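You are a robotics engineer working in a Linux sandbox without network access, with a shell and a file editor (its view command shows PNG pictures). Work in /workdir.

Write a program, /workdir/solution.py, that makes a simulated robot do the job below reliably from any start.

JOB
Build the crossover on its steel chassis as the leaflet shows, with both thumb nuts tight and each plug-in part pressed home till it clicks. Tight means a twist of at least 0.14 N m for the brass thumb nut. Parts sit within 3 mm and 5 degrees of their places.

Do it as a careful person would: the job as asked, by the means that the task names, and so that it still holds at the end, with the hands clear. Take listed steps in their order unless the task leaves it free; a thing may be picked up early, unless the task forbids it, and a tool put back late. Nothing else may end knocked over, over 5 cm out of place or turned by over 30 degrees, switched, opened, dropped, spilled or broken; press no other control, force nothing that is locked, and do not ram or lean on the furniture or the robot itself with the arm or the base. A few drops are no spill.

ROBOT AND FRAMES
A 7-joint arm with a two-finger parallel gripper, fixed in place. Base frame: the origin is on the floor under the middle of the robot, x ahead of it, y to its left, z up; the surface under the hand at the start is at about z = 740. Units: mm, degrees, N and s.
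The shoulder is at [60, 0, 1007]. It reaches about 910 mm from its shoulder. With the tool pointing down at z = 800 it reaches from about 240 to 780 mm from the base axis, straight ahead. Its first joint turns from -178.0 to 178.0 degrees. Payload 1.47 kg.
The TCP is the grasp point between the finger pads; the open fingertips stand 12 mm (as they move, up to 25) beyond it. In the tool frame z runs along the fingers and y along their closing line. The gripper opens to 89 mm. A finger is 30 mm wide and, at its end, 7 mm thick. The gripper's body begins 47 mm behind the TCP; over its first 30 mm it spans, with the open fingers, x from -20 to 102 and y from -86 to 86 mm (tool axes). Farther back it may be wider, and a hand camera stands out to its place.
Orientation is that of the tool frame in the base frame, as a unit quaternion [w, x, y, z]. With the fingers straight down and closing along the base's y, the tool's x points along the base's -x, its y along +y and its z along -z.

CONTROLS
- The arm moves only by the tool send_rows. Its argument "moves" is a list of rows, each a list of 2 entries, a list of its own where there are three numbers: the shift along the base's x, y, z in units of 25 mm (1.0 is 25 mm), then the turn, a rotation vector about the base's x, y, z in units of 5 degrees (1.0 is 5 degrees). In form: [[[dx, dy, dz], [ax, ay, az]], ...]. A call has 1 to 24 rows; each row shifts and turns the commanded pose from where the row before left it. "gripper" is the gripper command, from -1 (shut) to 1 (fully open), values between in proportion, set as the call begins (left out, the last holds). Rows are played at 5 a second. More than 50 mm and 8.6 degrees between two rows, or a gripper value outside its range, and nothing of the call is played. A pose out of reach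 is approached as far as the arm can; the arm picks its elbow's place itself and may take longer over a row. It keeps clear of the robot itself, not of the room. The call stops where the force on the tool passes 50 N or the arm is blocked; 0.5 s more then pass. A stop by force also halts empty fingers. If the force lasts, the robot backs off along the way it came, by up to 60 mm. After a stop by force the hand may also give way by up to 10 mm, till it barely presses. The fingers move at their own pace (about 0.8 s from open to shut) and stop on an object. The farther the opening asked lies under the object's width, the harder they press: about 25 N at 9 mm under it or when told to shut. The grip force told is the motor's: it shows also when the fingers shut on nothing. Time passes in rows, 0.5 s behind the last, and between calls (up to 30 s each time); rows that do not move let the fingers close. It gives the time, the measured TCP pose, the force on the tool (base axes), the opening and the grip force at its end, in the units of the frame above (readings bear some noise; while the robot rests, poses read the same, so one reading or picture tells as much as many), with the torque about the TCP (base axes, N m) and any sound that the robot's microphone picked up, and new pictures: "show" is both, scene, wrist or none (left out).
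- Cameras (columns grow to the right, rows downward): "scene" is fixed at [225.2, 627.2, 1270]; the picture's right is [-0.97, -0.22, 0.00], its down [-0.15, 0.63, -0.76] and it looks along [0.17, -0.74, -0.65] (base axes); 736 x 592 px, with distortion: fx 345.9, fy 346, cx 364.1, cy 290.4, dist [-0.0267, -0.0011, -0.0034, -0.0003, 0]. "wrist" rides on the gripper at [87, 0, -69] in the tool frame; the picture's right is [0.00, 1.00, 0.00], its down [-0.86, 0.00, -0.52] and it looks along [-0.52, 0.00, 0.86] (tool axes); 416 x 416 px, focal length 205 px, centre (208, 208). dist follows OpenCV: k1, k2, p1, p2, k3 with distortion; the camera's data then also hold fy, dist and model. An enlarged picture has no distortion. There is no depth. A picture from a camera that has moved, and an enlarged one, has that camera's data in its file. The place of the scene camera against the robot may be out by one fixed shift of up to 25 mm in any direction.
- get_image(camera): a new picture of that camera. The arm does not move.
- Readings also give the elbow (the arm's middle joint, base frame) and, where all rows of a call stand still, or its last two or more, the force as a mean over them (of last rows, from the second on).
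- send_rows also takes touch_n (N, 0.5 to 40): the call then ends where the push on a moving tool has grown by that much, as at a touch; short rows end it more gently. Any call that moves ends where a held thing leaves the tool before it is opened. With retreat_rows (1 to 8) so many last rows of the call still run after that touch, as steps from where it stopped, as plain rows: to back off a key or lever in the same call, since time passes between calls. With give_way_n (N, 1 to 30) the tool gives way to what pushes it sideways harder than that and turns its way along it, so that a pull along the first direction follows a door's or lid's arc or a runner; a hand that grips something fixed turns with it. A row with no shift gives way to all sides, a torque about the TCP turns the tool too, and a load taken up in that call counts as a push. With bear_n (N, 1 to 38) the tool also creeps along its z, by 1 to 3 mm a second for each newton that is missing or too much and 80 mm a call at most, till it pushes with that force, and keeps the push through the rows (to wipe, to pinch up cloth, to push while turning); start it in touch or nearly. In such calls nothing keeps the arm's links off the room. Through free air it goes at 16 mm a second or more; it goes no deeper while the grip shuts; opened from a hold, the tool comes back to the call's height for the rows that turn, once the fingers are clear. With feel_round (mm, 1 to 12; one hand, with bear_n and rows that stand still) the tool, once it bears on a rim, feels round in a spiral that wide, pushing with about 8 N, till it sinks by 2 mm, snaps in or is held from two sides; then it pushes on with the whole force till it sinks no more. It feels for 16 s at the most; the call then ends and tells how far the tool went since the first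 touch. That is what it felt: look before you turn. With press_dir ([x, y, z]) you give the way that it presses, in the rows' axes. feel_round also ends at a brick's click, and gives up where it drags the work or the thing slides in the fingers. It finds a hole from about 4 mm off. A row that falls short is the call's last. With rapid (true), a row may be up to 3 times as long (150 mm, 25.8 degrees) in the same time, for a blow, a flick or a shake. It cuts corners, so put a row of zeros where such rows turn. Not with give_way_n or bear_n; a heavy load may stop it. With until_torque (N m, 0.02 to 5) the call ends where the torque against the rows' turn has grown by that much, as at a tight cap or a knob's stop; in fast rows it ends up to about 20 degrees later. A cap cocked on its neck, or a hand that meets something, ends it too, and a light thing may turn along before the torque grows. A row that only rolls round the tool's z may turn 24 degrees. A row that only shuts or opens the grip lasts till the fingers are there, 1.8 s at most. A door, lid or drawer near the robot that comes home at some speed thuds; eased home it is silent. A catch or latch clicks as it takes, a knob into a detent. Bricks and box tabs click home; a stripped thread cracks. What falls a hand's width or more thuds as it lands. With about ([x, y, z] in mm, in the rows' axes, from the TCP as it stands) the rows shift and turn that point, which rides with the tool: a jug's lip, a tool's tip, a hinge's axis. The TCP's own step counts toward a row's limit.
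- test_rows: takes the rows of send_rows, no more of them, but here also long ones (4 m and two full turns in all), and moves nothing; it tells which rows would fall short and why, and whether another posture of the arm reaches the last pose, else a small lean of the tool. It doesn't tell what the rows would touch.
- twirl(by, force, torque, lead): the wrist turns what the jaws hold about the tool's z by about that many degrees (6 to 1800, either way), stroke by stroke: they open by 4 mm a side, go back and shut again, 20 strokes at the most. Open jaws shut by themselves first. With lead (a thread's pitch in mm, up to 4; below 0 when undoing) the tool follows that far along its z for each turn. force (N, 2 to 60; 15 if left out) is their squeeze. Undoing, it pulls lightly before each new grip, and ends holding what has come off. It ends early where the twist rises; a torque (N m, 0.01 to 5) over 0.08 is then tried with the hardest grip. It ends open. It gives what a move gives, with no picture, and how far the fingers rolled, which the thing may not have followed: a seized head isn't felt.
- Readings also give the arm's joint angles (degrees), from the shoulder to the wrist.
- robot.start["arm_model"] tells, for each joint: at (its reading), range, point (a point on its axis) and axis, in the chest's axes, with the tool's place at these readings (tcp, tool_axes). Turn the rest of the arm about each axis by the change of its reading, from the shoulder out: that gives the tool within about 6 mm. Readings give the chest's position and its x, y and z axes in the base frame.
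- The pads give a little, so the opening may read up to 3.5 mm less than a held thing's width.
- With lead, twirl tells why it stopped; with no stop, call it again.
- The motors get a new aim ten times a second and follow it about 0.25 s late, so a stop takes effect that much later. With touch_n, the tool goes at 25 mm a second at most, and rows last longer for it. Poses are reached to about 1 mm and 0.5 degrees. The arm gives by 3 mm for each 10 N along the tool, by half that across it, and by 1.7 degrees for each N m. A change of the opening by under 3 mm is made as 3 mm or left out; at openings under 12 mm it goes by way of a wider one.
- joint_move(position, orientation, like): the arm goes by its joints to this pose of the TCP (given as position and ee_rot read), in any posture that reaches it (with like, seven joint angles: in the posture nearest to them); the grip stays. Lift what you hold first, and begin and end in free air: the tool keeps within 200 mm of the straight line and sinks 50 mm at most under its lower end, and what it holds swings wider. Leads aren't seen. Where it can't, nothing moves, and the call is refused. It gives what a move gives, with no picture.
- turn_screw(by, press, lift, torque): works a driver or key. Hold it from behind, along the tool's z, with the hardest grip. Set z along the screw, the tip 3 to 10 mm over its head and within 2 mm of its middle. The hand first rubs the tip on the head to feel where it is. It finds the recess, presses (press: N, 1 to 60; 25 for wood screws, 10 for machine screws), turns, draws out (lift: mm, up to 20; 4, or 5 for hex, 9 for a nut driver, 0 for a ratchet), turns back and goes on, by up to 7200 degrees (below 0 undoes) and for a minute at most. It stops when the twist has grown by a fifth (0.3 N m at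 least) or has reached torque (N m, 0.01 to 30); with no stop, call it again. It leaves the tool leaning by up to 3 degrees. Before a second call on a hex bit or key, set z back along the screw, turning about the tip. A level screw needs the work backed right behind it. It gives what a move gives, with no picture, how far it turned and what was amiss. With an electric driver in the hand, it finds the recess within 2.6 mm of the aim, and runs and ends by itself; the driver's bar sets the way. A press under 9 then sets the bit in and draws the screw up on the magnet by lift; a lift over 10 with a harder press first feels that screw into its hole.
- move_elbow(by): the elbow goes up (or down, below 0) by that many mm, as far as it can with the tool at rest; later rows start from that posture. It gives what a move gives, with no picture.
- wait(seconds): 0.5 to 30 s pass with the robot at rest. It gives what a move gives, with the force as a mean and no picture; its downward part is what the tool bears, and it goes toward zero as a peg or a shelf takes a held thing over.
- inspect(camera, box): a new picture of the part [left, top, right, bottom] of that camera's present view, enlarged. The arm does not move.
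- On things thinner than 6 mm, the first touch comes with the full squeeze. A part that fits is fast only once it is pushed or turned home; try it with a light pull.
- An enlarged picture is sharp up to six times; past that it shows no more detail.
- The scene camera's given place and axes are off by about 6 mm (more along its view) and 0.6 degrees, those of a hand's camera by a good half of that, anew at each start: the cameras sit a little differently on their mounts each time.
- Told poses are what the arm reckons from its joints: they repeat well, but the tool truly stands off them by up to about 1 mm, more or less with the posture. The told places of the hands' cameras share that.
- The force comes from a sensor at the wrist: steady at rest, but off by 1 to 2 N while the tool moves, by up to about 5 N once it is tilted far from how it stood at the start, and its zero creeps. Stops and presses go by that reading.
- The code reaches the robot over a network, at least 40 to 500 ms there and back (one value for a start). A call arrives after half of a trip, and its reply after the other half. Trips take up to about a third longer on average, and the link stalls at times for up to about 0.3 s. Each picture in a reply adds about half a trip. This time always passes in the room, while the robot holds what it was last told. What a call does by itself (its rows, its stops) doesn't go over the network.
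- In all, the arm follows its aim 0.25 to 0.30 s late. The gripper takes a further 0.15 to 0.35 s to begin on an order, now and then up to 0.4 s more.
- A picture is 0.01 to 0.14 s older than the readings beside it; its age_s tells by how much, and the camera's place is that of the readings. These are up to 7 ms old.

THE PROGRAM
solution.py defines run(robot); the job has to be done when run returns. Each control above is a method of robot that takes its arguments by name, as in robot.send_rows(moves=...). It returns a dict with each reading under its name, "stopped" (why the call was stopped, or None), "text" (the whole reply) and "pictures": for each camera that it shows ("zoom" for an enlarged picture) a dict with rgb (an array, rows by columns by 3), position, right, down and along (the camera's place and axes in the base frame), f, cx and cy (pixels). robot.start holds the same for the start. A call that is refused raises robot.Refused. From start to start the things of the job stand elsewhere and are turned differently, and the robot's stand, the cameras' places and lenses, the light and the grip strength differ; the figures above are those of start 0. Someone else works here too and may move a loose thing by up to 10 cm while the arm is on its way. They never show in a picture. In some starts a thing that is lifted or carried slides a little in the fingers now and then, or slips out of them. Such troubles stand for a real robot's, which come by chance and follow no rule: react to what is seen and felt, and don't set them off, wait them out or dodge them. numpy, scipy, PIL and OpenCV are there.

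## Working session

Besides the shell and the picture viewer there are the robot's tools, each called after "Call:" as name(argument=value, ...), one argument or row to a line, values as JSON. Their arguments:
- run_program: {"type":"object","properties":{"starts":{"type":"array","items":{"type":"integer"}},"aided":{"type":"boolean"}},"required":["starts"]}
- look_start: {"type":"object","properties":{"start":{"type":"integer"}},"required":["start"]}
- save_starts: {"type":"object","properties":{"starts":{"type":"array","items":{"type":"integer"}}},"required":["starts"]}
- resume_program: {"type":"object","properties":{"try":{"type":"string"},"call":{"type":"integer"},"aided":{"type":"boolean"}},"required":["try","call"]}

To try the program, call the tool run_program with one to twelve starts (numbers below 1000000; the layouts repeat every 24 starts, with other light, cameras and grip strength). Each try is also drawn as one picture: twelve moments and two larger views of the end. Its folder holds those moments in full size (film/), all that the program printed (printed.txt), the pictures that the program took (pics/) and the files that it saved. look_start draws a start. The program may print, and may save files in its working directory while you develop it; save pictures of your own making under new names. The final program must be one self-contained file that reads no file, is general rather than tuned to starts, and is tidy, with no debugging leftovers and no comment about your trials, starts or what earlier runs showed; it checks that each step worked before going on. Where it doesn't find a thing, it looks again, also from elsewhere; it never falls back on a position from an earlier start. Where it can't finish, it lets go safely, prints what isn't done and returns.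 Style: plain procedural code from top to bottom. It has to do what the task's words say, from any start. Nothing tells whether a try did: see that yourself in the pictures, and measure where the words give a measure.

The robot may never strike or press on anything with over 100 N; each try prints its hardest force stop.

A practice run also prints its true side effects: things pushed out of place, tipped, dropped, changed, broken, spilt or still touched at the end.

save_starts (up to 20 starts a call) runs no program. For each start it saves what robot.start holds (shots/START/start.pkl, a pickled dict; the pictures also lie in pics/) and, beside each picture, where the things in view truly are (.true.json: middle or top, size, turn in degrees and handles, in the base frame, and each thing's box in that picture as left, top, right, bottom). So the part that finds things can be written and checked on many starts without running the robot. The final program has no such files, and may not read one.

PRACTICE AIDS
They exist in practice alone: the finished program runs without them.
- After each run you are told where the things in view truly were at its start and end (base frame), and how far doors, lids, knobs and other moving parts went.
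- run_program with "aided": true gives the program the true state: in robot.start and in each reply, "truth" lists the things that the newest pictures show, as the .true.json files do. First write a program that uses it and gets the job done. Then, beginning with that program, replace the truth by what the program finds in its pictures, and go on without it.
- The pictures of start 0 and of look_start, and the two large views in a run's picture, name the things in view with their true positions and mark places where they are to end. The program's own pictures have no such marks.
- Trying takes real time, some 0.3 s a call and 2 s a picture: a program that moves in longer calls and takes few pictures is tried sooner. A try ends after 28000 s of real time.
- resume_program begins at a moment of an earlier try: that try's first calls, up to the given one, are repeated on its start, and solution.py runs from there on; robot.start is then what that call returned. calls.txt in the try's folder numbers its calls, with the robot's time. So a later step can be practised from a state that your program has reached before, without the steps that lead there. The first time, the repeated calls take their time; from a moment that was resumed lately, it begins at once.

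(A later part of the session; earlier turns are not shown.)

View /tmp/m.png

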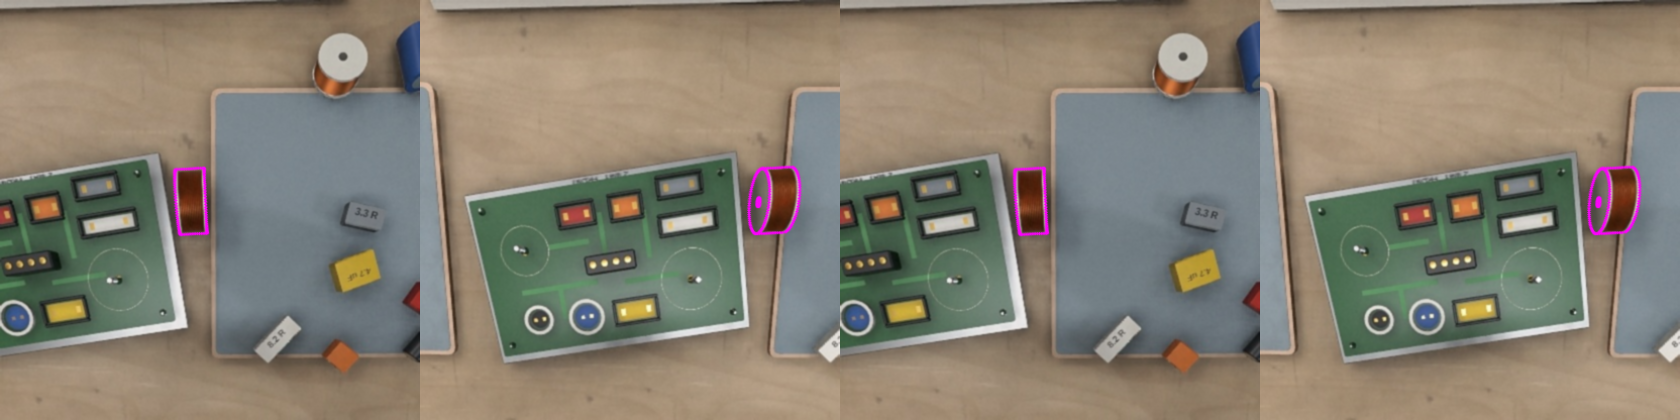

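```bash
cd /workdir && cat /tmp/t8.py && grep -n "TONES" -A14 src/b_models.py | head -60 && grep -n "def likeness" -A16 src/c_fit.py && grep -n "likeness\|TONES" src/*.py
```

```text
exec(open('/workdir/dev/lib.py').read())
R=Run('029_start172'); print([n for n in R.E if 324<n<370])
pt=np.array([689,27,766.]); ims=[]
R.state(331)
for ns in ((331,333),):
    ns=[n for n in R.E if 325<n<336]; print(ns)
    views=[R.view(n) for n in ns]
    r=recognise('large coil',views[:2],pt,10.5,0.25); print(r.score,r.support,r.T[:3,3],r.T[:3,2])
    ims+=[draw(v,[(r.shape,r.T)],1) for v in views[:2]]
    fs=search(MODELS['large coil'],views[:2],pt,10.5,[740],0.25); T,s=max(fs,key=lambda f:f[1]); print(s,T[:3,3],T[:3,2])
    ims+=[draw(v,[(r.shape,T)],1) for v in views[:2]]
    pts=apply(T,[np.r_[22*np.cos(a),22*np.sin(a),z] for a in np.linspace(0,6.28,60) for z in (-6,0,6)]); pts=pts[pts[:,2]>T[2,3]+6]
    for v in views[:2]:
        t=sample(v.tones,project(v,pts))[:,0]; print(np.percentile(t,(5,25,50,75,95),axis=0).T)
sheet(ims,4,420)
# winding seen from the side on upright coils, many runs
import glob
A=[]
for d in sorted(glob.glob('/workdir/runs/02[5-9]*/log.pkl'))[::2]:
    R=Run(d.split('/')[3])
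    for w in R.notes:
        if w[2]=='examine' and w[4]=='coil' and float(w[5])>0.4:
            n=int(w[1]); R.state(n); kind=w[3]+' coil'; c=np.array([float(x.strip('[]')) for x in w[6:9]]); v=R.view(n)
            e=unit((v.T[:3,3]-c)*(1,1,0)); D=MODELS[kind].size[0]/2-4
            pts=np.array([c+turn(Z,a)@e*D+Z*z for a in range(-40,41,10) for z in (-7,-5)])
            A.append(np.median(sample(v.tones,project(v,pts))[:,0],0))
print(np.percentile(A,(5,25,50,75,95),axis=0).T,len(A))
143:TONES = {'wood': ((0, 0, 0), (0.05, 0.06, 0.35)), 'chassis': NEUTRAL, 'parts mat': BLUE_GREY, 'board rest': BLUE_GREY,
144-         'board': ((-0.42, 0.07, -0.4), (0.17, 0.13, 0.6)), 'large coil': WHITE, 'small coil': WHITE, 'white resistor': WHITE,
145-         'spacer': ((-0.12, -0.135, 0.38), (0.04, 0.05, 0.38)), 'nut': ((0.07, 0.5, -0.3), (0.12, 0.22, 1.0)),
146-         'blue can': ((-0.5, -0.65, -0.4), (0.22, 0.2, 0.8)), 'black can': ((-0.12, -0.21, -1.15), (0.08, 0.08, 0.55)),
147-         'yellow capacitor': ((0.02, 0.9, 0.2), (0.11, 0.4, 0.5)), 'red capacitor': ((0.75, -0.15, -0.6), (0.4, 0.14, 0.8)),
148-         'grey resistor': ((-0.155, -0.21, -0.22), (0.025, 0.03, 0.35)), 'terminal plug': ((0.42, 0.42, -0.2), (0.19, 0.32, 0.6))}
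161:def likeness(tones, kind):
162-    middle, spread = np.float32(TONES[kind])
163-    return np.exp(-0.5 * (((tones - middle) / spread) ** 2).sum(-1))
164-
165-
166-def as_view(picture, offset, mount):
167-    """A picture made ready for fitting; offset and mount correct the camera's told pose."""
168-    axes = np.array([picture['right'], picture['down'], picture['along']]).T
169-    told = pose(picture['position'] - offset, Rotation.from_matrix(axes).as_matrix())
170-    rgb = cv2.GaussianBlur(np.float32(picture['rgb']), (0, 0), 0.8)
171-    gx, gy = cv2.Sobel(rgb, -1, 1, 0, scale=1 / 8), cv2.Sobel(rgb, -1, 0, 1, scale=1 / 8)
172-    grain = max(2.0, 3 * float(np.median(np.linalg.norm(gx, axis=2))))
173-    return SimpleNamespace(told=told, T=told @ mount, f=picture['f'], rgb=rgb, gx=gx, gy=gy, grain=grain,
174-                           centre=np.array([picture['cx'], picture['cy']]) - 0.5,
175-                           masked=np.zeros(rgb.shape[:2], np.uint8))
src/b_models.py:143:TONES = {'wood': ((0, 0, 0), (0.05, 0.06, 0.35)), 'chassis': NEUTRAL, 'parts mat': BLUE_GREY, 'board rest': BLUE_GREY,
src/c_fit.py:161:def likeness(tones, kind):
src/c_fit.py:162:    middle, spread = np.float32(TONES[kind])
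src/e_survey.py:63:    total = sum(likeness(tones, kind) * seen for tones, seen in layers)
src/e_survey.py:126:        spot, ground = (cv2.GaussianBlur(likeness(view.tones, k), (0, 0), b) for k, b in ((kind, blur), ('board', 4 * blur)))
src/e_survey.py:150:    wood = np.max([likeness(tones, 'wood') * seen for tones, seen in layers], 0) > 0.3
src/e_survey.py:172:    shares = [likeness(sample(view.tones, project(view, points))[:, 0], kind).mean() for view in views]
src/e_survey.py:198:        colour, light = likeness(tones, kind) * seen, np.float32(tones[..., 2])
```

```bash
cd /workdir && sed -n 135,152p src/b_models.py && sed -n 150,165p src/c_fit.py && cat src/e_survey.py
```

```text
          'parts mat': mat_model(240, 240), 'board rest': mat_model(260, 240, (-40, 40))}
MODELS['board'] = board_model()


# Colours against that of the bench's wood, as logarithms: red over green, green over blue, and
# brightness; then how far each may stray.
NEUTRAL, BLUE_GREY = ((-0.14, -0.21, 0.3), (0.035, 0.04, 0.6)), ((-0.21, -0.25, 0.0), (0.035, 0.04, 0.5))
WHITE = ((-0.135, -0.165, 0.45), (0.04, 0.045, 0.35))
TONES = {'wood': ((0, 0, 0), (0.05, 0.06, 0.35)), 'chassis': NEUTRAL, 'parts mat': BLUE_GREY, 'board rest': BLUE_GREY,
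         'board': ((-0.42, 0.07, -0.4), (0.17, 0.13, 0.6)), 'large coil': WHITE, 'small coil': WHITE, 'white resistor': WHITE,
         'spacer': ((-0.12, -0.135, 0.38), (0.04, 0.05, 0.38)), 'nut': ((0.07, 0.5, -0.3), (0.12, 0.22, 1.0)),
         'blue can': ((-0.5, -0.65, -0.4), (0.22, 0.2, 0.8)), 'black can': ((-0.12, -0.21, -1.15), (0.08, 0.08, 0.55)),
         'yellow capacitor': ((0.02, 0.9, 0.2), (0.11, 0.4, 0.5)), 'red capacitor': ((0.75, -0.15, -0.6), (0.4, 0.14, 0.8)),
         'grey resistor': ((-0.155, -0.21, -0.22), (0.025, 0.03, 0.35)), 'terminal plug': ((0.42, 0.42, -0.2), (0.19, 0.32, 0.6))}
            best = score[i::len(floors)].argmax() * len(floors) + i
            level.append((score[best], shifted(T, moves[best])))
    return [fit(shape, T, views, (3, 2.5, 2, 1.5, 1.2, 1, 0.7, 0.5, 0.5), (3, 3, z_slack, 20, 20, 20))
            for level in found for _, T in sorted(level, key=lambda f: -f[0])[:8]]


def tone(rgb):
    red, green, blue = np.moveaxis(np.log(rgb + 4.0), -1, 0)
    return np.stack([red - green, green - blue, green], -1)


def likeness(tones, kind):
    middle, spread = np.float32(TONES[kind])
    return np.exp(-0.5 * (((tones - middle) / spread) ** 2).sum(-1))



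# ---------------------------------------------------------------- finding the things on the bench

NEEDED = {'large coil': 1, 'small coil': 1, **dict.fromkeys(SOCKETS, 1), 'nut': 2, 'spacer': 4}
MATS = ('parts mat', 'board rest')
FAINT, CLEAR = 0.27, 0.45      # the scores below which a find is not believed, and above which it is beyond doubt


def thing(kind, T, score=1.0, support=1.0):
    return SimpleNamespace(kind=kind, shape=MODELS[kind], T=T, score=score, support=support, fitted=False, sure=False, lead=0.0, tries=0)


def forget(part):
    world.things = [t for t in world.things if t is not part]


def lose(part):
    """Strikes a part off what is known, and notes where to look for it."""
    forget(part)
    world.lost.append(part.T[:3, 3])


def loose(*kinds):
    return [t for t in world.things if t.kind in kinds and not t.fitted]


def solids_but(*left_out):
    return [solid for t in world.things if not any(t is other for other in left_out) for solid in placed(t.T, t.shape.solids)]


def cell_points(height):
    return np.dstack([CELLS, np.full(CELLS.shape[:2], height)])


def from_above(view, height):
    """A view's colours laid out on the map, and where it has any."""
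    pixels = project(view, cell_points(height))
    seen = in_picture(view, pixels, 1) & (sample(view.masked, pixels) == 0)
    return sample(view.tones, pixels), seen


def set_tones(view):
    """Takes the colour cast and the exposure out of a view, by the wood in it. A channel that
    is at its limit may truly be brighter: it is raised as far as makes the colour white."""
    red, green = world.wood + WHITE[0][:2]
    white = np.exp(np.float32([red + green, green, 0]))
    restored = ((view.rgb + 4) / white).max(-1, keepdims=True) * white - 4
    tones = tone(np.where(view.rgb > 244, restored, view.rgb)) - np.float32([*world.wood, 0])
    wood = np.abs(tones[..., :2]).max(-1) < 0.05
    tones[..., 2] -= np.percentile(tones[wood, 2] if wood.mean() > 0.08 else tones[..., 2], 88) - 0.1
    view.tones = tones


def wood_colour(views):
    """The commonest warm colour."""
    tones = np.concatenate([tone(view.rgb[::3, ::3]).reshape(-1, 3) for view in views])
    counts = np.float32(np.histogram2d(tones[:, 0], tones[:, 1], 60, [(0.05, 0.65), (0.15, 0.75)])[0])
    peak = np.unravel_index(cv2.GaussianBlur(counts, (0, 0), 1.5).argmax(), counts.shape)
    return np.array(peak) * 0.01 + (0.055, 0.155)


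def colour_map(layers, kind):
    total = sum(likeness(tones, kind) * seen for tones, seen in layers)
    return np.float32(total / np.maximum(sum(seen.astype(int) for _, seen in layers), 1))


def peaks(image, apart, count):
    """The highest places of a map, which may be a coarser one."""
    image, found, step = image.copy(), [], len(CELLS) // len(image)
    for _ in range(count):
        i, j = np.unravel_index(image.argmax(), image.shape)
        found.append((float(image[i, j]), CELLS[i * step, j * step]))
        cv2.circle(image, (int(j), int(i)), int(apart / CELL / step), -9.0, -1)
    return found


def oblong(length, width, yaw, cell):
    grid = np.stack(np.meshgrid(*[np.arange(-200, 201, cell)] * 2, indexing='ij'), -1) @ turn(Z, yaw)[:2, :2]
    return np.float32((np.abs(grid) < (length / 2, width / 2)).all(-1))


def footprints(things, margin):
    covered = np.zeros(CELLS.shape[:2], np.uint8)
    for t in things:
        corners = apply(t.T, np.array(list(itertools.product((-1, 1), repeat=3))) * (t.shape.size / 2 + margin))
        cv2.fillConvexPoly(covered, cv2.convexHull(np.int32(np.rint((corners[:, 1::-1] - CORNER[::-1]) / CELL))), 1)
    return covered > 0


def find_plate(kind, views, layers, known):
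    """Finds one of the large flat things as an oblong of its colour, then by its edges; the known things hide it."""
    shape, others, guesses = MODELS[kind], [solid for t in known for solid in placed(t.T, t.shape.solids)], []
    height = world.table + (20 if kind == 'board' else shape.size[2])
    colour = (colour_map(layers, kind) * ~footprints(known, 0))[::2, ::2]
    for yaw in range(0, 180, 4):
        inner = oblong(*shape.size[:2], yaw, 2 * CELL)
        border = oblong(*shape.size[:2] + 20, yaw, 2 * CELL) - inner
        match = cv2.filter2D(colour, -1, inner / inner.sum() - 0.6 * border / border.sum(), borderType=cv2.BORDER_CONSTANT)
        guesses += [(score, place, yaw) for score, place in peaks(match, 100, 2)]
    guesses.sort(key=lambda guess: -guess[0])
    leans, slack = [np.eye(3)], (9, 9, 0.3, 0.02, 0.02, 5)
    if kind == 'board':
        leans, slack = leans + [turn(axis, by) for axis in (X, Y) for by in (-7, 7)], (9, 9, 9, 5, 5, 5)
    tried, best = [], thing(kind, None, 0.0)
    for score, place, yaw in guesses:
        if len(tried) == 4 or score * 0.6 < best.score:
            break
        if all(np.linalg.norm(place - p) > 25 or abs(wrap(2 * (yaw - y))) > 12 for p, y in tried):
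            tried.append((place, yaw))
            near = views_of(views, np.r_[place, height], 4, -20)
            for flip, lean in itertools.product((0, 180), leans):
                T = pose((*place, height), lean @ turn(Z, yaw + flip))
                T, support = fit(shape, T, near, (12, 9, 6, 4, 3, 2, 1.5, 1.2, 1.2), slack, others)
                if support * score > best.score:
                    best = thing(kind, T, support * score)
    if best.T is None:
        raise Setback(f'the {kind} is not to be seen')
    return best


def by_sockets(views, T):
    """The board's pose, however it leans, by the coloured floors of four of its sockets; T is a rough guess."""
    marks = []
    for view, kind in itertools.product(views, ('blue can', 'yellow capacitor', 'red capacitor', 'terminal plug')):
        blur = 5 * view.f / np.linalg.norm((view.T - T)[:3, 3])
        spot, ground = (cv2.GaussianBlur(likeness(view.tones, k), (0, 0), b) for k, b in ((kind, blur), ('board', 4 * blur)))
        marks.append((view, np.r_[SOCKETS[kind], 0], cv2.minMaxLoc(spot * np.minimum(ground, 0.1))[3]))

    def misses(step):
        return np.concatenate([project(view, apply(nudged(T, step), point)) - pixel for view, point, pixel in marks])

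    starts = [np.array([0, 0, 0, 0, 0, by]) for by in (0, np.pi)]
    fits = [least_squares(misses, start, loss='cauchy', f_scale=6, x_scale=(50, 50, 50, 1, 1, 1)) for start in starts]
    return nudged(T, min(fits, key=lambda found: found.cost).x)


def views_of(views, point, most, border):
    shown = [view for view in views if in_picture(view, project(view, point), border)]
    return sorted(shown, key=lambda view: np.linalg.norm(view.T[:3, 3] - point))[:most]


def room_round(taken):
    """Maps how far each place lies from what is taken; inside it, below 0."""
    outside, inside = (cv2.distanceTransform(np.uint8(mask), cv2.DIST_L2, 3) for mask in (~taken, taken))
    return (outside - inside) * CELL


def map_clutter(layers):
    """Maps how far each place lies inside (above 0) or outside whatever is neither bench nor part of the job."""
    wood = np.max([likeness(tones, 'wood') * seen for tones, seen in layers], 0) > 0.3
    wood = cv2.morphologyEx(np.uint8(wood), cv2.MORPH_OPEN, np.ones((7, 7), np.uint8))
    _, patch, stats, _ = cv2.connectedComponentsWithStats(wood | footprints([t for t in world.things if t.kind not in NEEDED], 10))
    bench = np.uint8(patch == 1 + stats[1:, cv2.CC_STAT_AREA].argmax())
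    world.clutter = -room_round(cv2.morphologyEx(1 - bench, cv2.MORPH_OPEN, np.ones((37, 37), np.uint8)) > 0)


def floors_near(point):
    """The heights at which something near a point may lie."""
    floors, covered = [world.table], world.table
    for t in world.things:
        if t.kind not in NEEDED:
            local = apply(inverse(t.T), point) * (1, 1, 0)
            within, height = (t.shape.size / 2 - np.abs(local))[:2].min(), apply(t.T, local)[2]
            floors += [height] * bool(within > -15)
            covered = max(covered, height * (within > 12))
    return sorted({round(height) for height in floors if height >= covered})


def colour_match(kind, T, views):
    shape = MODELS[kind]
    points = apply(T, [np.array(p) * shape.size * 0.26 for p in itertools.product((-1, 0, 1), repeat=3)])
    shares = [likeness(sample(view.tones, project(view, points))[:, 0], kind).mean() for view in views]
    return float(np.max(shares) + np.mean(shares)) / 2


def sunk(part):
    """How deep a part would lie inside the bench or the large things, where it seems to be."""
    points = apply(part.T, part.shape.edges[:, 0])
    plates = [solid for t in world.things if t.kind not in NEEDED for solid in placed(t.T, t.shape.solids[:1])]
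    return -min(distance(plates, points).min(), points[:, 2].min() - world.table)


def recognise(kind, views, near, spread, z_slack):
    """The likeliest pose of a part near a place, scored by its edges and its colour. On the board it may lie on top of others."""
    floors = floors_near(near)
    if world.board.fitted and perched(pose(near)):
        floors, z_slack = floors + [floors[-1] + SOCKET * n for n in range(1, 7)], 1.5
    fits = [f for i in range(0, len(floors), 2) for f in search(MODELS[kind], views, near, spread, floors[i:i + 2], z_slack)]
    parts = [thing(kind, T, support * colour_match(kind, T, views) ** 0.5, support) for T, support in fits]
    return max(parts, key=lambda part: part.score - 0.1 * max(sunk(part) - 2, 0))


def blobs(kind, layers, allowed, count):
    """Where there are patches of a part's colour and size. On the bare chassis, which may shine white, any fine detail counts too."""
    blur, strength = np.sort(MODELS[kind].size)[1:].mean() / 3.2 / CELL, []
    steel = footprints([world.chassis], 6) & ~footprints([world.board], 6) & (not world.board.fitted)
    for tones, seen in layers:
        colour, light = likeness(tones, kind) * seen, np.float32(tones[..., 2])
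        patch = cv2.GaussianBlur(colour, (0, 0), blur) - cv2.GaussianBlur(colour, (0, 0), 2.2 * blur)
        detail = cv2.GaussianBlur(np.abs(light - cv2.medianBlur(light, 5)) * seen, (0, 0), blur)
        strength.append(np.maximum(patch, 2.5 * detail * steel) * seen)
    return peaks(np.max(strength, 0) * allowed, 20, count)


def stands_free(part, others):
    """Whether a part lies clear of the other parts and of the chassis's pins and studs."""
    core = apply(part.T, [np.array(p) * part.shape.size * 0.2 for p in itertools.product((-1, 1), repeat=3)])
    others = [t for t in others if t.kind in (*NEEDED, 'chassis')]
    return distance([s for t in others for s in placed(t.T, t.shape.solids[t.kind == 'chassis':])], core).min() > 0


def perched(T):
    """Whether a pose lies over the chassis or the board."""
    places = [(apply(inverse(plate.T), T[:3, 3]), plate.shape.size) for plate in (world.chassis, world.board)]
    return any(local[2] > 2 and (np.abs(local) < size / 2 + 6)[:2].all() for local, size in places)


def find_parts(wanted, views, area, height):
    """What may be loose parts within an area of the map and near a height, the likeliest first; wanted tells how many of each kind.
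    The known parts are left out of the search, but for the fitted coils, on whose tops something may lie.
    A find counts for less where grips have failed."""
    layers, found, eased = [from_above(view, height) for view in views], [], min(world.searches, 3)
    area = area & (world.clutter < -8) & (radius(cell_points(0)) < 860)
    blocking = [t for t in world.things if t.kind in NEEDED and not (t.fitted and t.kind in STUDS)]
    for kind, count in wanted.items():
        known = blocking + [t for t in found if t.score > CLEAR]
        for strength, place in blobs(kind, layers, area & ~footprints(known, 3), count + 9 + 5 * eased):
            same = [t for t in found if t.kind == kind]
            if strength < 0.04 or sum(t.score > CLEAR for t in same) == count:
                break
            point = np.r_[place, height]
            part = recognise(kind, views_of(views, point, 2, 12) or views_of(views, point, 1, -5), point, 10.5, 0.25)
            failures = sum(np.linalg.norm((T - part.T)[:2, 3]) < 15 for T in world.failed_poses)
            part.score *= min(1, strength / 0.25) * 0.6 ** failures
            if part.score > 0.15 - 0.03 * eased and stands_free(part, world.things + same):
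                found.append(part)
    return sorted(found, key=lambda t: -t.score)
```

```bash
cd /workdir && cat src/f_look.py && cat dev/lib.py
```

```text
# ---------------------------------------------------------------- looking

STATIONS = ([(545 + 45 * (abs(y) < 300), y, 25) for y in range(-270, 451, 180)]
            + [(460, y, 5) for y in range(540, -361, -180)])      # x, y and tilt of the hand


def station(x, y, tilt, height=270):
    """A pose to look from, drawn in towards the robot as far as the arm needs."""
    poses = [tool_pose((x * share, y * share, world.table + height), 0, tilt) for share in np.arange(1, 0.7, -0.03)]
    return next((T for T in poses if posture(raised(T)) is not None), poses[-1])


def calibrate_camera():
    """Finds how the camera sits on its mount, from the outlines of the open fingers against the bench."""
    lines = [((-11, 44.6, 11), (11, 44.6, 11)), ((-15, 44.6, 7), (-15, 44.6, -22)),
             ((14.8, 47.6, 10.7), (14.8, 50.6, 10.7)), ((14.8, 52, 9), (14.8, 52, -4))]
    fingers = model([line_edge(*np.multiply(line, (1, side, 1)), X, X, 0.7) for line in lines for side in (-1, 1)], [])
    views, slack = [], (5, 5, 5, 0.03, 0.03, 0.03)
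    for x, y, tilt in STATIONS[2::-1]:
        travel(station(x, y, tilt), OPEN)
        for side in (-1, 1):
            views.append(snap_at(apply(arm.T, (0, 45 * side, 0)), 42))
            views[-1].T, views[-1].masked = CAMERA, views[-1].masked * 0
    guesses = itertools.product((-8, -4, 0, 4, 8), (-6, -3, 0, 3, 6), (-8, -4, 0, 4, 8))
    rough = sorted((fit(fingers, pose(guess), views[:4], (3, 2, 1), slack) for guess in guesses), key=lambda f: -f[1])
    T, support = max((fit(fingers, T, views, (1.5, 1, 0.7, 0.7, 0.5), slack) for T, _ in rough[:8]), key=lambda f: f[1])
    note('calib', support, T[:3, 3])
    if support < 0.45:
        raise Setback('the fingers cannot be made out in the pictures')
    arm.mount = inverse(T @ CAMERA) @ CAMERA


def tour(stations):
    views = []
    for place in stations:
        travel(station(*place), OPEN)
        views.append(snap((88, 0, 328, 240)))
    return views


def toned(views):
    for view in views:
        set_tones(view)
    return views


def missing():
    """How many parts of each kind have not been found."""
    counts = {kind: count - sum(t.kind == kind for t in world.things) for kind, count in NEEDED.items()}
    return {kind: count for kind, count in counts.items() if count > 0}


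def plates_area():
    return footprints([world.chassis], 6) | footprints([world.board], -4)


def gather(views, area, trusted=1.0):
    """Adds the missing parts that some views show to what is known; a find that scores less than trusted has to stand a close look.
    The chassis and the board, where much looks like a part, are searched last."""
    for patch, floor in ((area & ~plates_area(), world.table), (area & plates_area(), base().T[2, 3] + 5)):
        for part in find_parts(missing(), views, patch, floor + 15):
            if part.kind in missing() and stands_free(part, world.things):
                try:
                    if part.score > trusted or (look_closely(part) and stands_free(part, world.things)):
                        world.things.append(part)
                except Setback:
                    rise()


def survey():
    """Looks over the whole bench and finds all that is in view."""
    views = tour(STATIONS)
    world.wood, world.things = wood_colour(views), []
    layers = [from_above(view, world.table + 10) for view in toned(views)]
    for kind in ('board', 'chassis', *MATS):
        world.things.append(find_plate(kind, views, layers, world.things))
    world.board, world.chassis = world.things[:2]
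    world.chassis.fitted = True
    map_clutter(layers)
    gather(views, ~plates_area(), CLEAR)


def look_round(point, reach):
    """Looks for the missing parts within reach of a point."""
    x = np.clip(point[0] - 40, 430, 560)
    views = toned(tour([(x, np.clip(point[1], -330, 480) + side * 70, np.clip((point[0] - 480) / 10, 0, 25)) for side in (-1, 1)]))
    gather(views, np.linalg.norm(CELLS - point[:2], axis=2) < reach)


def look_everywhere():
    """Looks for the missing parts all over the bench, each time from other places and with less doubt."""
    aside, height = (90, 0, 45)[world.searches % 3], (270, 220)[world.searches % 2]
    views = toned(tour([(x + 10, y - aside, tilt + 5, height) for x, y, tilt in [(560, 600, 20), *STATIONS]]))
    gather(views, np.full(CELLS.shape[:2], True))
    world.searches += 1


def look_at(point, sides, half_size, height=150):
    """A picture of a point from above, with the camera off to whichever of the sides is easiest."""
    choices, now = [], roll_of(arm.aim)
    for side, roll, tilt in itertools.product(sides, (now, *range(-140, 141, 20)), (0, 15, 30, 45)):
        eye = point + side + height * Z
        T = tool_pose(eye, bearing(eye) + roll, tilt) @ pose(-CAMERA[:3, 3])
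        u, v, depth = apply(inverse(T @ CAMERA), point)
        if max(abs(u), -v) < depth - half_size and v < 0.12 * depth:
            high = raised(T)
            cost = abs(roll - now) + 0.3 * abs(roll) + 2 * tilt + 3 * (high - T)[2, 3] + 0.2 * np.linalg.norm((T - arm.aim)[:3, 3])
            choices.append((cost, high))
    for _, T in sorted(choices, key=lambda choice: choice[0]):
        if posture(T) is not None:
            travel(T, OPEN)
            return toned([snap_at(point, half_size)])[0]
    raise Setback('there is no place to look from')


def look_twice(point, sides, half_size, height=150):
    """Two pictures of a point, from as far apart as the arm allows."""
    first = look_at(point, sides, half_size, height)
    others = [side for side in compass(55, 12) if np.linalg.norm((point + side - first.T[:3, 3])[:2]) > 100]
    try:
        return [first, look_at(point, others, half_size, height)]
    except Setback:
        return [first, look_at(point, compass(70), half_size, height + 25)]


def facing(part, view, normal):
    """How squarely a view sees the face of a part that has this normal."""
    return float(unit(apply(inverse(part.T), view.T[:3, 3]) - normal * part.shape.size / 2) @ normal)


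def face_colours(part, view, points):
    return np.log(sample(view.rgb, project(view, apply(part.T, points))) + 12.0)


def top_evidence(part, view):
    """Above 0 where a view shows that a part's z points to its top, below 0 where to its bottom.
    The print on a box sits nearer its top; a can's top bears a disc, and the plug's two screws."""
    length, width, height = part.shape.size
    if part.kind in PRINTED:
        side = max(Y, -Y, key=lambda normal: facing(part, view, normal))
        rows = np.linspace(-height / 2 + 2, height / 2 - 2, 24)
        grid = [[(x, side[1] * width / 2, z) for x in np.arange(-length / 2 + 3, length / 2 - 3, 0.4)] for z in rows]
        ink = np.linalg.norm(np.diff(face_colours(part, view, grid), axis=1), axis=2).mean(1)
        plain = np.percentile(ink, 20) + 1e-3
        ink = np.maximum(ink - 1.3 * plain, 0)
        return np.clip(ink @ rows / (ink.sum() + 3 * plain) / 1.5, -1, 1) * np.clip(4 * facing(part, view, side) - 0.8, 0, 1)
    end, ring = max(Z, -Z, key=lambda normal: facing(part, view, normal)), np.array(compass(1, 12))
    if part.shape.is_round:
        marks, plain = ring * 0.17 * length, ring * 0.39 * length
    else:
        marks, plain = np.r_[ring - 5.5 * X, ring + 5.5 * X], np.r_[ring - 5 * Y, ring + 5 * Y, ring]
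    marks, plain = (np.median(face_colours(part, view, points + end * height / 2)[:, 0], 0) for points in (marks, plain))
    marked = np.clip((np.linalg.norm(marks - plain) - 0.28) / 0.14, -1, 1)
    return end[2] * marked * np.clip(5 * facing(part, view, end) - 1.2, 0, 1)


def telling_sides(part):
    """From where to look at a part so as to tell its top from its bottom."""
    normal = part.T[:3, 1 if part.kind in PRINTED else 2]
    if part.kind not in SOCKETS or part.sure or abs(normal[2]) > 0.7:
        return compass(65)
    return [turn(Z, by) @ unit(normal * (1, 1, 0)) * 100 for by in (-20, 0, 20, 160, 180, 200)]


def find_top(part, views):
    """Turns a part's pose so that its z points to its top; a spacer or coil may go either way up."""
    evidence = part.T[2, 2] if part.kind != 'nut' else 1
    if part.kind in SOCKETS:
        evidence = sum(top_evidence(part, view) for view in views) + part.sure * part.T[2, 2] * (abs(part.T[2, 2]) > 0.9)
        for _ in range(2):
            if abs(evidence) < 0.7:
                part.sure = False
                sides = [side for side in telling_sides(part) if np.linalg.norm((part.T[:3, 3] + side - views[-1].T[:3, 3])[:2]) > 60]
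                views = views + [look_at(part.T[:3, 3], sides, 50, 135)]
                evidence += top_evidence(part, views[-1])
    if evidence < 0:
        part.T = part.T @ pose(R=turn(X, 180))


def on_floor(shape, T):
    """A pose set exactly on the bench or the mat, if it is near that height."""
    gaps = np.array(floors_near(T[:3, 3])) - underside(placed(T, shape.solids))
    gap = gaps[np.abs(gaps).argmin()]
    return shifted(T, Z * gap * (abs(gap) < 3.2))


def rested(part, views):
    """A part's pose, laid flat unless the pictures clearly show that it leans; shadows can feign a slight lean."""
    up = part.T[2, :3]
    face = squarest(part.shape, up)
    flat = on_floor(part.shape, part.T @ pose(R=swing(face, up)))
    if 4 < angle(face, up) < 15:
        flat, support = fit(part.shape, flat, views, (1.5, 1, 0.7, 0.5, 0.5), (3, 3, 1, 0.05, 0.05, 10))
        if support > part.support - (0.25 if angle(face, up) < 9 else 0.05):
            return on_floor(part.shape, flat)
    return flat if angle(face, up) <= 4 else on_floor(part.shape, part.T)


def look_closely(part):
    """Measures a loose part, and those next to it, from close by. Gives the views, or None if it is not there."""
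    point = part.T[:3, 3]
    views = look_twice(point, telling_sides(part), 62)
    seen = recognise(part.kind, views, point, 13.5, 1.0)
    if np.linalg.norm((seen.T - part.T)[:2, 3]) > 7:
        seen = max(seen, recognise(part.kind, views, seen.T[:3, 3], 13.5, 1.0), key=lambda t: t.score)
    note('examine', part.kind, seen.score, seen.T[:3, 3], seen.T[:3, 2], seen.support, shown=[(v, seen.shape, seen.T) for v in views])
    new_on_top = perched(seen.T) and not (part.tries and perched(part.T))
    enough = (CLEAR if new_on_top else 0.35 if part.kind == 'spacer' else FAINT) * (1 - 0.08 * min(world.searches, 4))
    if seen.support < enough or seen.score < 0.3 * seen.support or not stands_free(seen, [t for t in world.things if t.fitted]):
        return None
    part.T, part.score = rested(seen, views), seen.score
    for other in [t for t in loose(*NEEDED) if t is not part and np.linalg.norm(t.T[:3, 3] - point) < 55]:
        seen = recognise(other.kind, views, other.T[:3, 3], 13.5, 1.0)
        if seen.score > 0.3 and stands_free(seen, [t for t in world.things if t.fitted or t is part]):
            other.T, other.score = rested(seen, views), seen.score
    return views


def examine(part):
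    views = look_closely(part)
    if not views:
        lose(part)
        raise Setback(f'the {part.kind} is not where it was')
    find_top(part, views)


def dropped_on(seat):
    """The spacer, coil or nut that has slipped from the fingers onto its pin or stud, or None."""
    shape, home = MODELS[seat.kind], seat.plate.T @ pose(seat.place)
    views, built = look_twice(home[:3, 3], compass(60), 50, 135), solids_but(*loose(*NEEDED))
    fits = [fit(shape, shifted(home, Z * up), views, (3, 2, 1.5, 1, 0.7, 0.7), (1.5, 1.5, 2, 4, 4, 4), built) for up in (0, 3, 6, 9)]
    T, support = max(fits, key=lambda f: f[1])
    note('seat', seat.kind, support, colour_match(seat.kind, T, views), (T - home)[:3, 3], angle(T[:3, 2], Z), shown=[(v, shape, T) for v in views])
    if support < 0.4 or colour_match(seat.kind, T, views) < 0.1:
        return None
    for twin in [t for t in loose(seat.kind) if np.linalg.norm((t.T - T)[:3, 3]) < 12]:
        forget(twin)
    world.things.append(thing(seat.kind, T))
    return world.things[-1]


def base():
    """The uppermost plate of what has been built."""
    return world.board if world.board.fitted else world.chassis


def place_plate(plate, T):
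    """Takes a new pose of the chassis or the board; what has been built moves as one, and stays level."""
    if plate.fitted:
        T = pose((*T[:2, 3], plate.T[2, 3]), turn(Z, heading(T[:3, 0])))
    change = T @ inverse(plate.T)
    for t in world.things:
        if t is plate or (t.fitted and plate.fitted):
            t.T = change @ t.T


def sight(plate):
    """Measures the chassis or the board from two sides; if it isn't there, the whole bench is searched for it.
    Which way round it lies is settled by the lead that one way has gained over all looks."""
    slack = (9, 9, 0.5, 0.05, 0.05, 9) if plate.fitted else (9, 9, 5, 5, 5, 9)
    for afresh in (False, True):
        if afresh:
            views, plate.lead = toned(tour(STATIONS)), 0.0
            known = [world.board] if plate is world.chassis else []
            place_plate(plate, find_plate(plate.kind, views, [from_above(view, world.table + 10) for view in views], known).T)
        views, best = look_twice(plate.T[:3, 3], compass(60), 135, 210), [(plate.T, 0.0)] * 2
        for shift, by in itertools.product([0 * X, *compass(11, 6)], (0, 6, -6)):
            for way in (0, 1):
                guess = plate.T @ pose(shift, turn(Z, by + 180 * way))
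                found = fit(plate.shape, guess, views, (7, 5, 4, 3, 2, 1.4, 1, 0.8, 0.8), slack, solids_but(plate))
                best[way] = max(best[way], found, key=lambda f: f[1])
            if max(support for _, support in best) > 0.48:
                break
        else:
            if not plate.fitted:
                found = polish(plate.shape, by_sockets(views, plate.T), views, slack, solids_but(plate))
                way = int(found[0][:3, 0] @ plate.T[:3, 0] < 0)
                best[way] = max(best[way], found, key=lambda f: f[1])
        lead = plate.lead + best[0][1] - best[1][1]
        T, plate.score = polish(plate.shape, best[int(lead < 0)][0], views, slack, solids_but(plate))
        note('sight', plate.kind, plate.score, best[0][1], best[1][1], T[:3, 3], (T - plate.T)[:3, 3], heading(T[:3, 0]), T[:3, 2], shown=[(v, plate.shape, T) for v in views])
        if plate.score > FAINT:
            plate.lead = min(abs(lead), 0.2)
            return place_plate(plate, T)
    raise Setback(f'the {plate.kind} is not to be seen')


def measure(part):
    sight(part) if part is world.board else examine(part)
import glob,pickle,sys,time
exec(''.join(open(f).read() for f in sorted(glob.glob('/workdir/src/[a-z]*.py'))))
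np.set_printoptions(suppress=True,linewidth=200,precision=2)
def note(*a,**k): pass
def save(f,im): cv2.imwrite(f,np.ascontiguousarray(np.uint8(np.clip(im,0,255))[...,::-1]))
def draw(view,items,k=1.5,others=()):
    im=cv2.resize(np.uint8(view.rgb),None,fx=k,fy=k,interpolation=cv2.INTER_CUBIC)
    for shape,T in items:
        for p in outline(shape,T,view,others)[1]: cv2.circle(im,tuple(int(round(x)) for x in ((p+0.5)*k-0.5)*16),14,(255,0,255),-1,cv2.LINE_AA,4)
    return im
def sheet(ims,cols,size=None):
    ims=[cv2.resize(np.uint8(i),(size,size),interpolation=cv2.INTER_AREA) if size else i for i in ims]
    while len(ims)%cols: ims.append(ims[0]*0)
    save('/tmp/m.png',np.vstack([np.hstack(ims[i:i+cols]) for i in range(0,len(ims),cols)]))
class Run:
    def __init__(s,name):
        s.L=pickle.load(open(f'/workdir/runs/{name}/log.pkl','rb')); s.E={e['n']:e for e in s.L['views']}; s.start=int(name.split('start')[1].split('_')[0])
        s.notes=[l.split() for l in open(f'/workdir/runs/{name}/trace.txt') if l.startswith('*')]
    def view(s,n):
        e=s.E[n]; v=as_view({**e['pic'],'rgb':cv2.imdecode(e['pic']['rgb'],1)},s.L['offset'],s.L['mount'])
        v.tool,v.width=v.told@inverse(CAMERA),e['width']; mask_hand(v); world.wood=s.L['wood']; set_tones(v); return v
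    def state(s,n):
        wake(SimpleNamespace(start=pickle.load(open(f'/workdir/shots/{s.start%20}/start.pkl','rb')))); e=s.E[n]
        world.things=[thing(k,T) for k,T,f in e['things']]
        for t,x in zip(world.things,e['things']): t.fitted=x[2]
        world.board,world.chassis=world.things[:2]; world.clutter=np.float32(s.L['clutter']); world.failed_poses=[]; world.wood=s.L['wood']
        arm.T=arm.aim=e['T']; arm.mount=s.L['mount']; arm.width=e['width']
    def thing(s,n,kind): return [T for k,T,f in s.E[n]['things'] if k==kind]
def bundle(build,p,cases,reaches=(1.5,1,1,.7,.7,.5,.5),prior=1.0):
    """cases: [T,views,slack,others]; refines the dict p."""
    keys=list(p); p0=np.array([p[k] for k in keys],float); x=p0.copy(); gone=[np.zeros(6) for _ in cases]
    for reach in reaches:
        shape=build(**dict(zip(keys,x))); pert=[build(**dict(zip(keys,x+1e-4*np.eye(len(x))[j]))) for j in range(len(x))]
        m=len(x); H=np.zeros((m+6*len(cases),)*2); g=np.zeros(len(H)); sup=[]
        for i,(T,views,slack,others) in enumerate(cases):
            a=m+6*i; st=0.5/np.r_[slack[:3],np.radians(slack[3:])]**2; H[a:a+6,a:a+6]+=np.diag(st); g[a:a+6]-=st*gone[i]
            for v in views:
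                P,W,s,w=edge_equations(shape,T,v,reach,others)
                if not len(P): continue
                J=np.zeros((len(P),len(H))); J[:,a:a+6]=np.c_[W,np.cross(P-T[:3,3],W)]
                for j,sh in enumerate(pert):
                    Q=outline(sh,T,v,others)[0]
                    if len(Q)==len(P): J[:,j]=((Q-P)*W).sum(1)/1e-4
                H+=(J.T*w)@J; g+=J.T@(w*s); sup.append(w.mean())
        H[:m,:m]+=np.eye(m)*0.5/prior**2; g[:m]-=0.5/prior**2*(x-p0)
        d=np.linalg.solve(H,g); x+=d[:m]
        for i,c in enumerate(cases): c[0]=nudged(c[0],d[m+6*i:m+6*i+6]); gone[i]+=d[m+6*i:m+6*i+6]
    sd=np.sqrt(np.diag(np.linalg.inv(H))[:m])*0.25
    print(' '.join(f'{k}={a:.2f}({b:.2f})' for k,a,b in zip(keys,x,sd)),'support %.2f'%np.mean(sup)); return dict(zip(keys,x))
```

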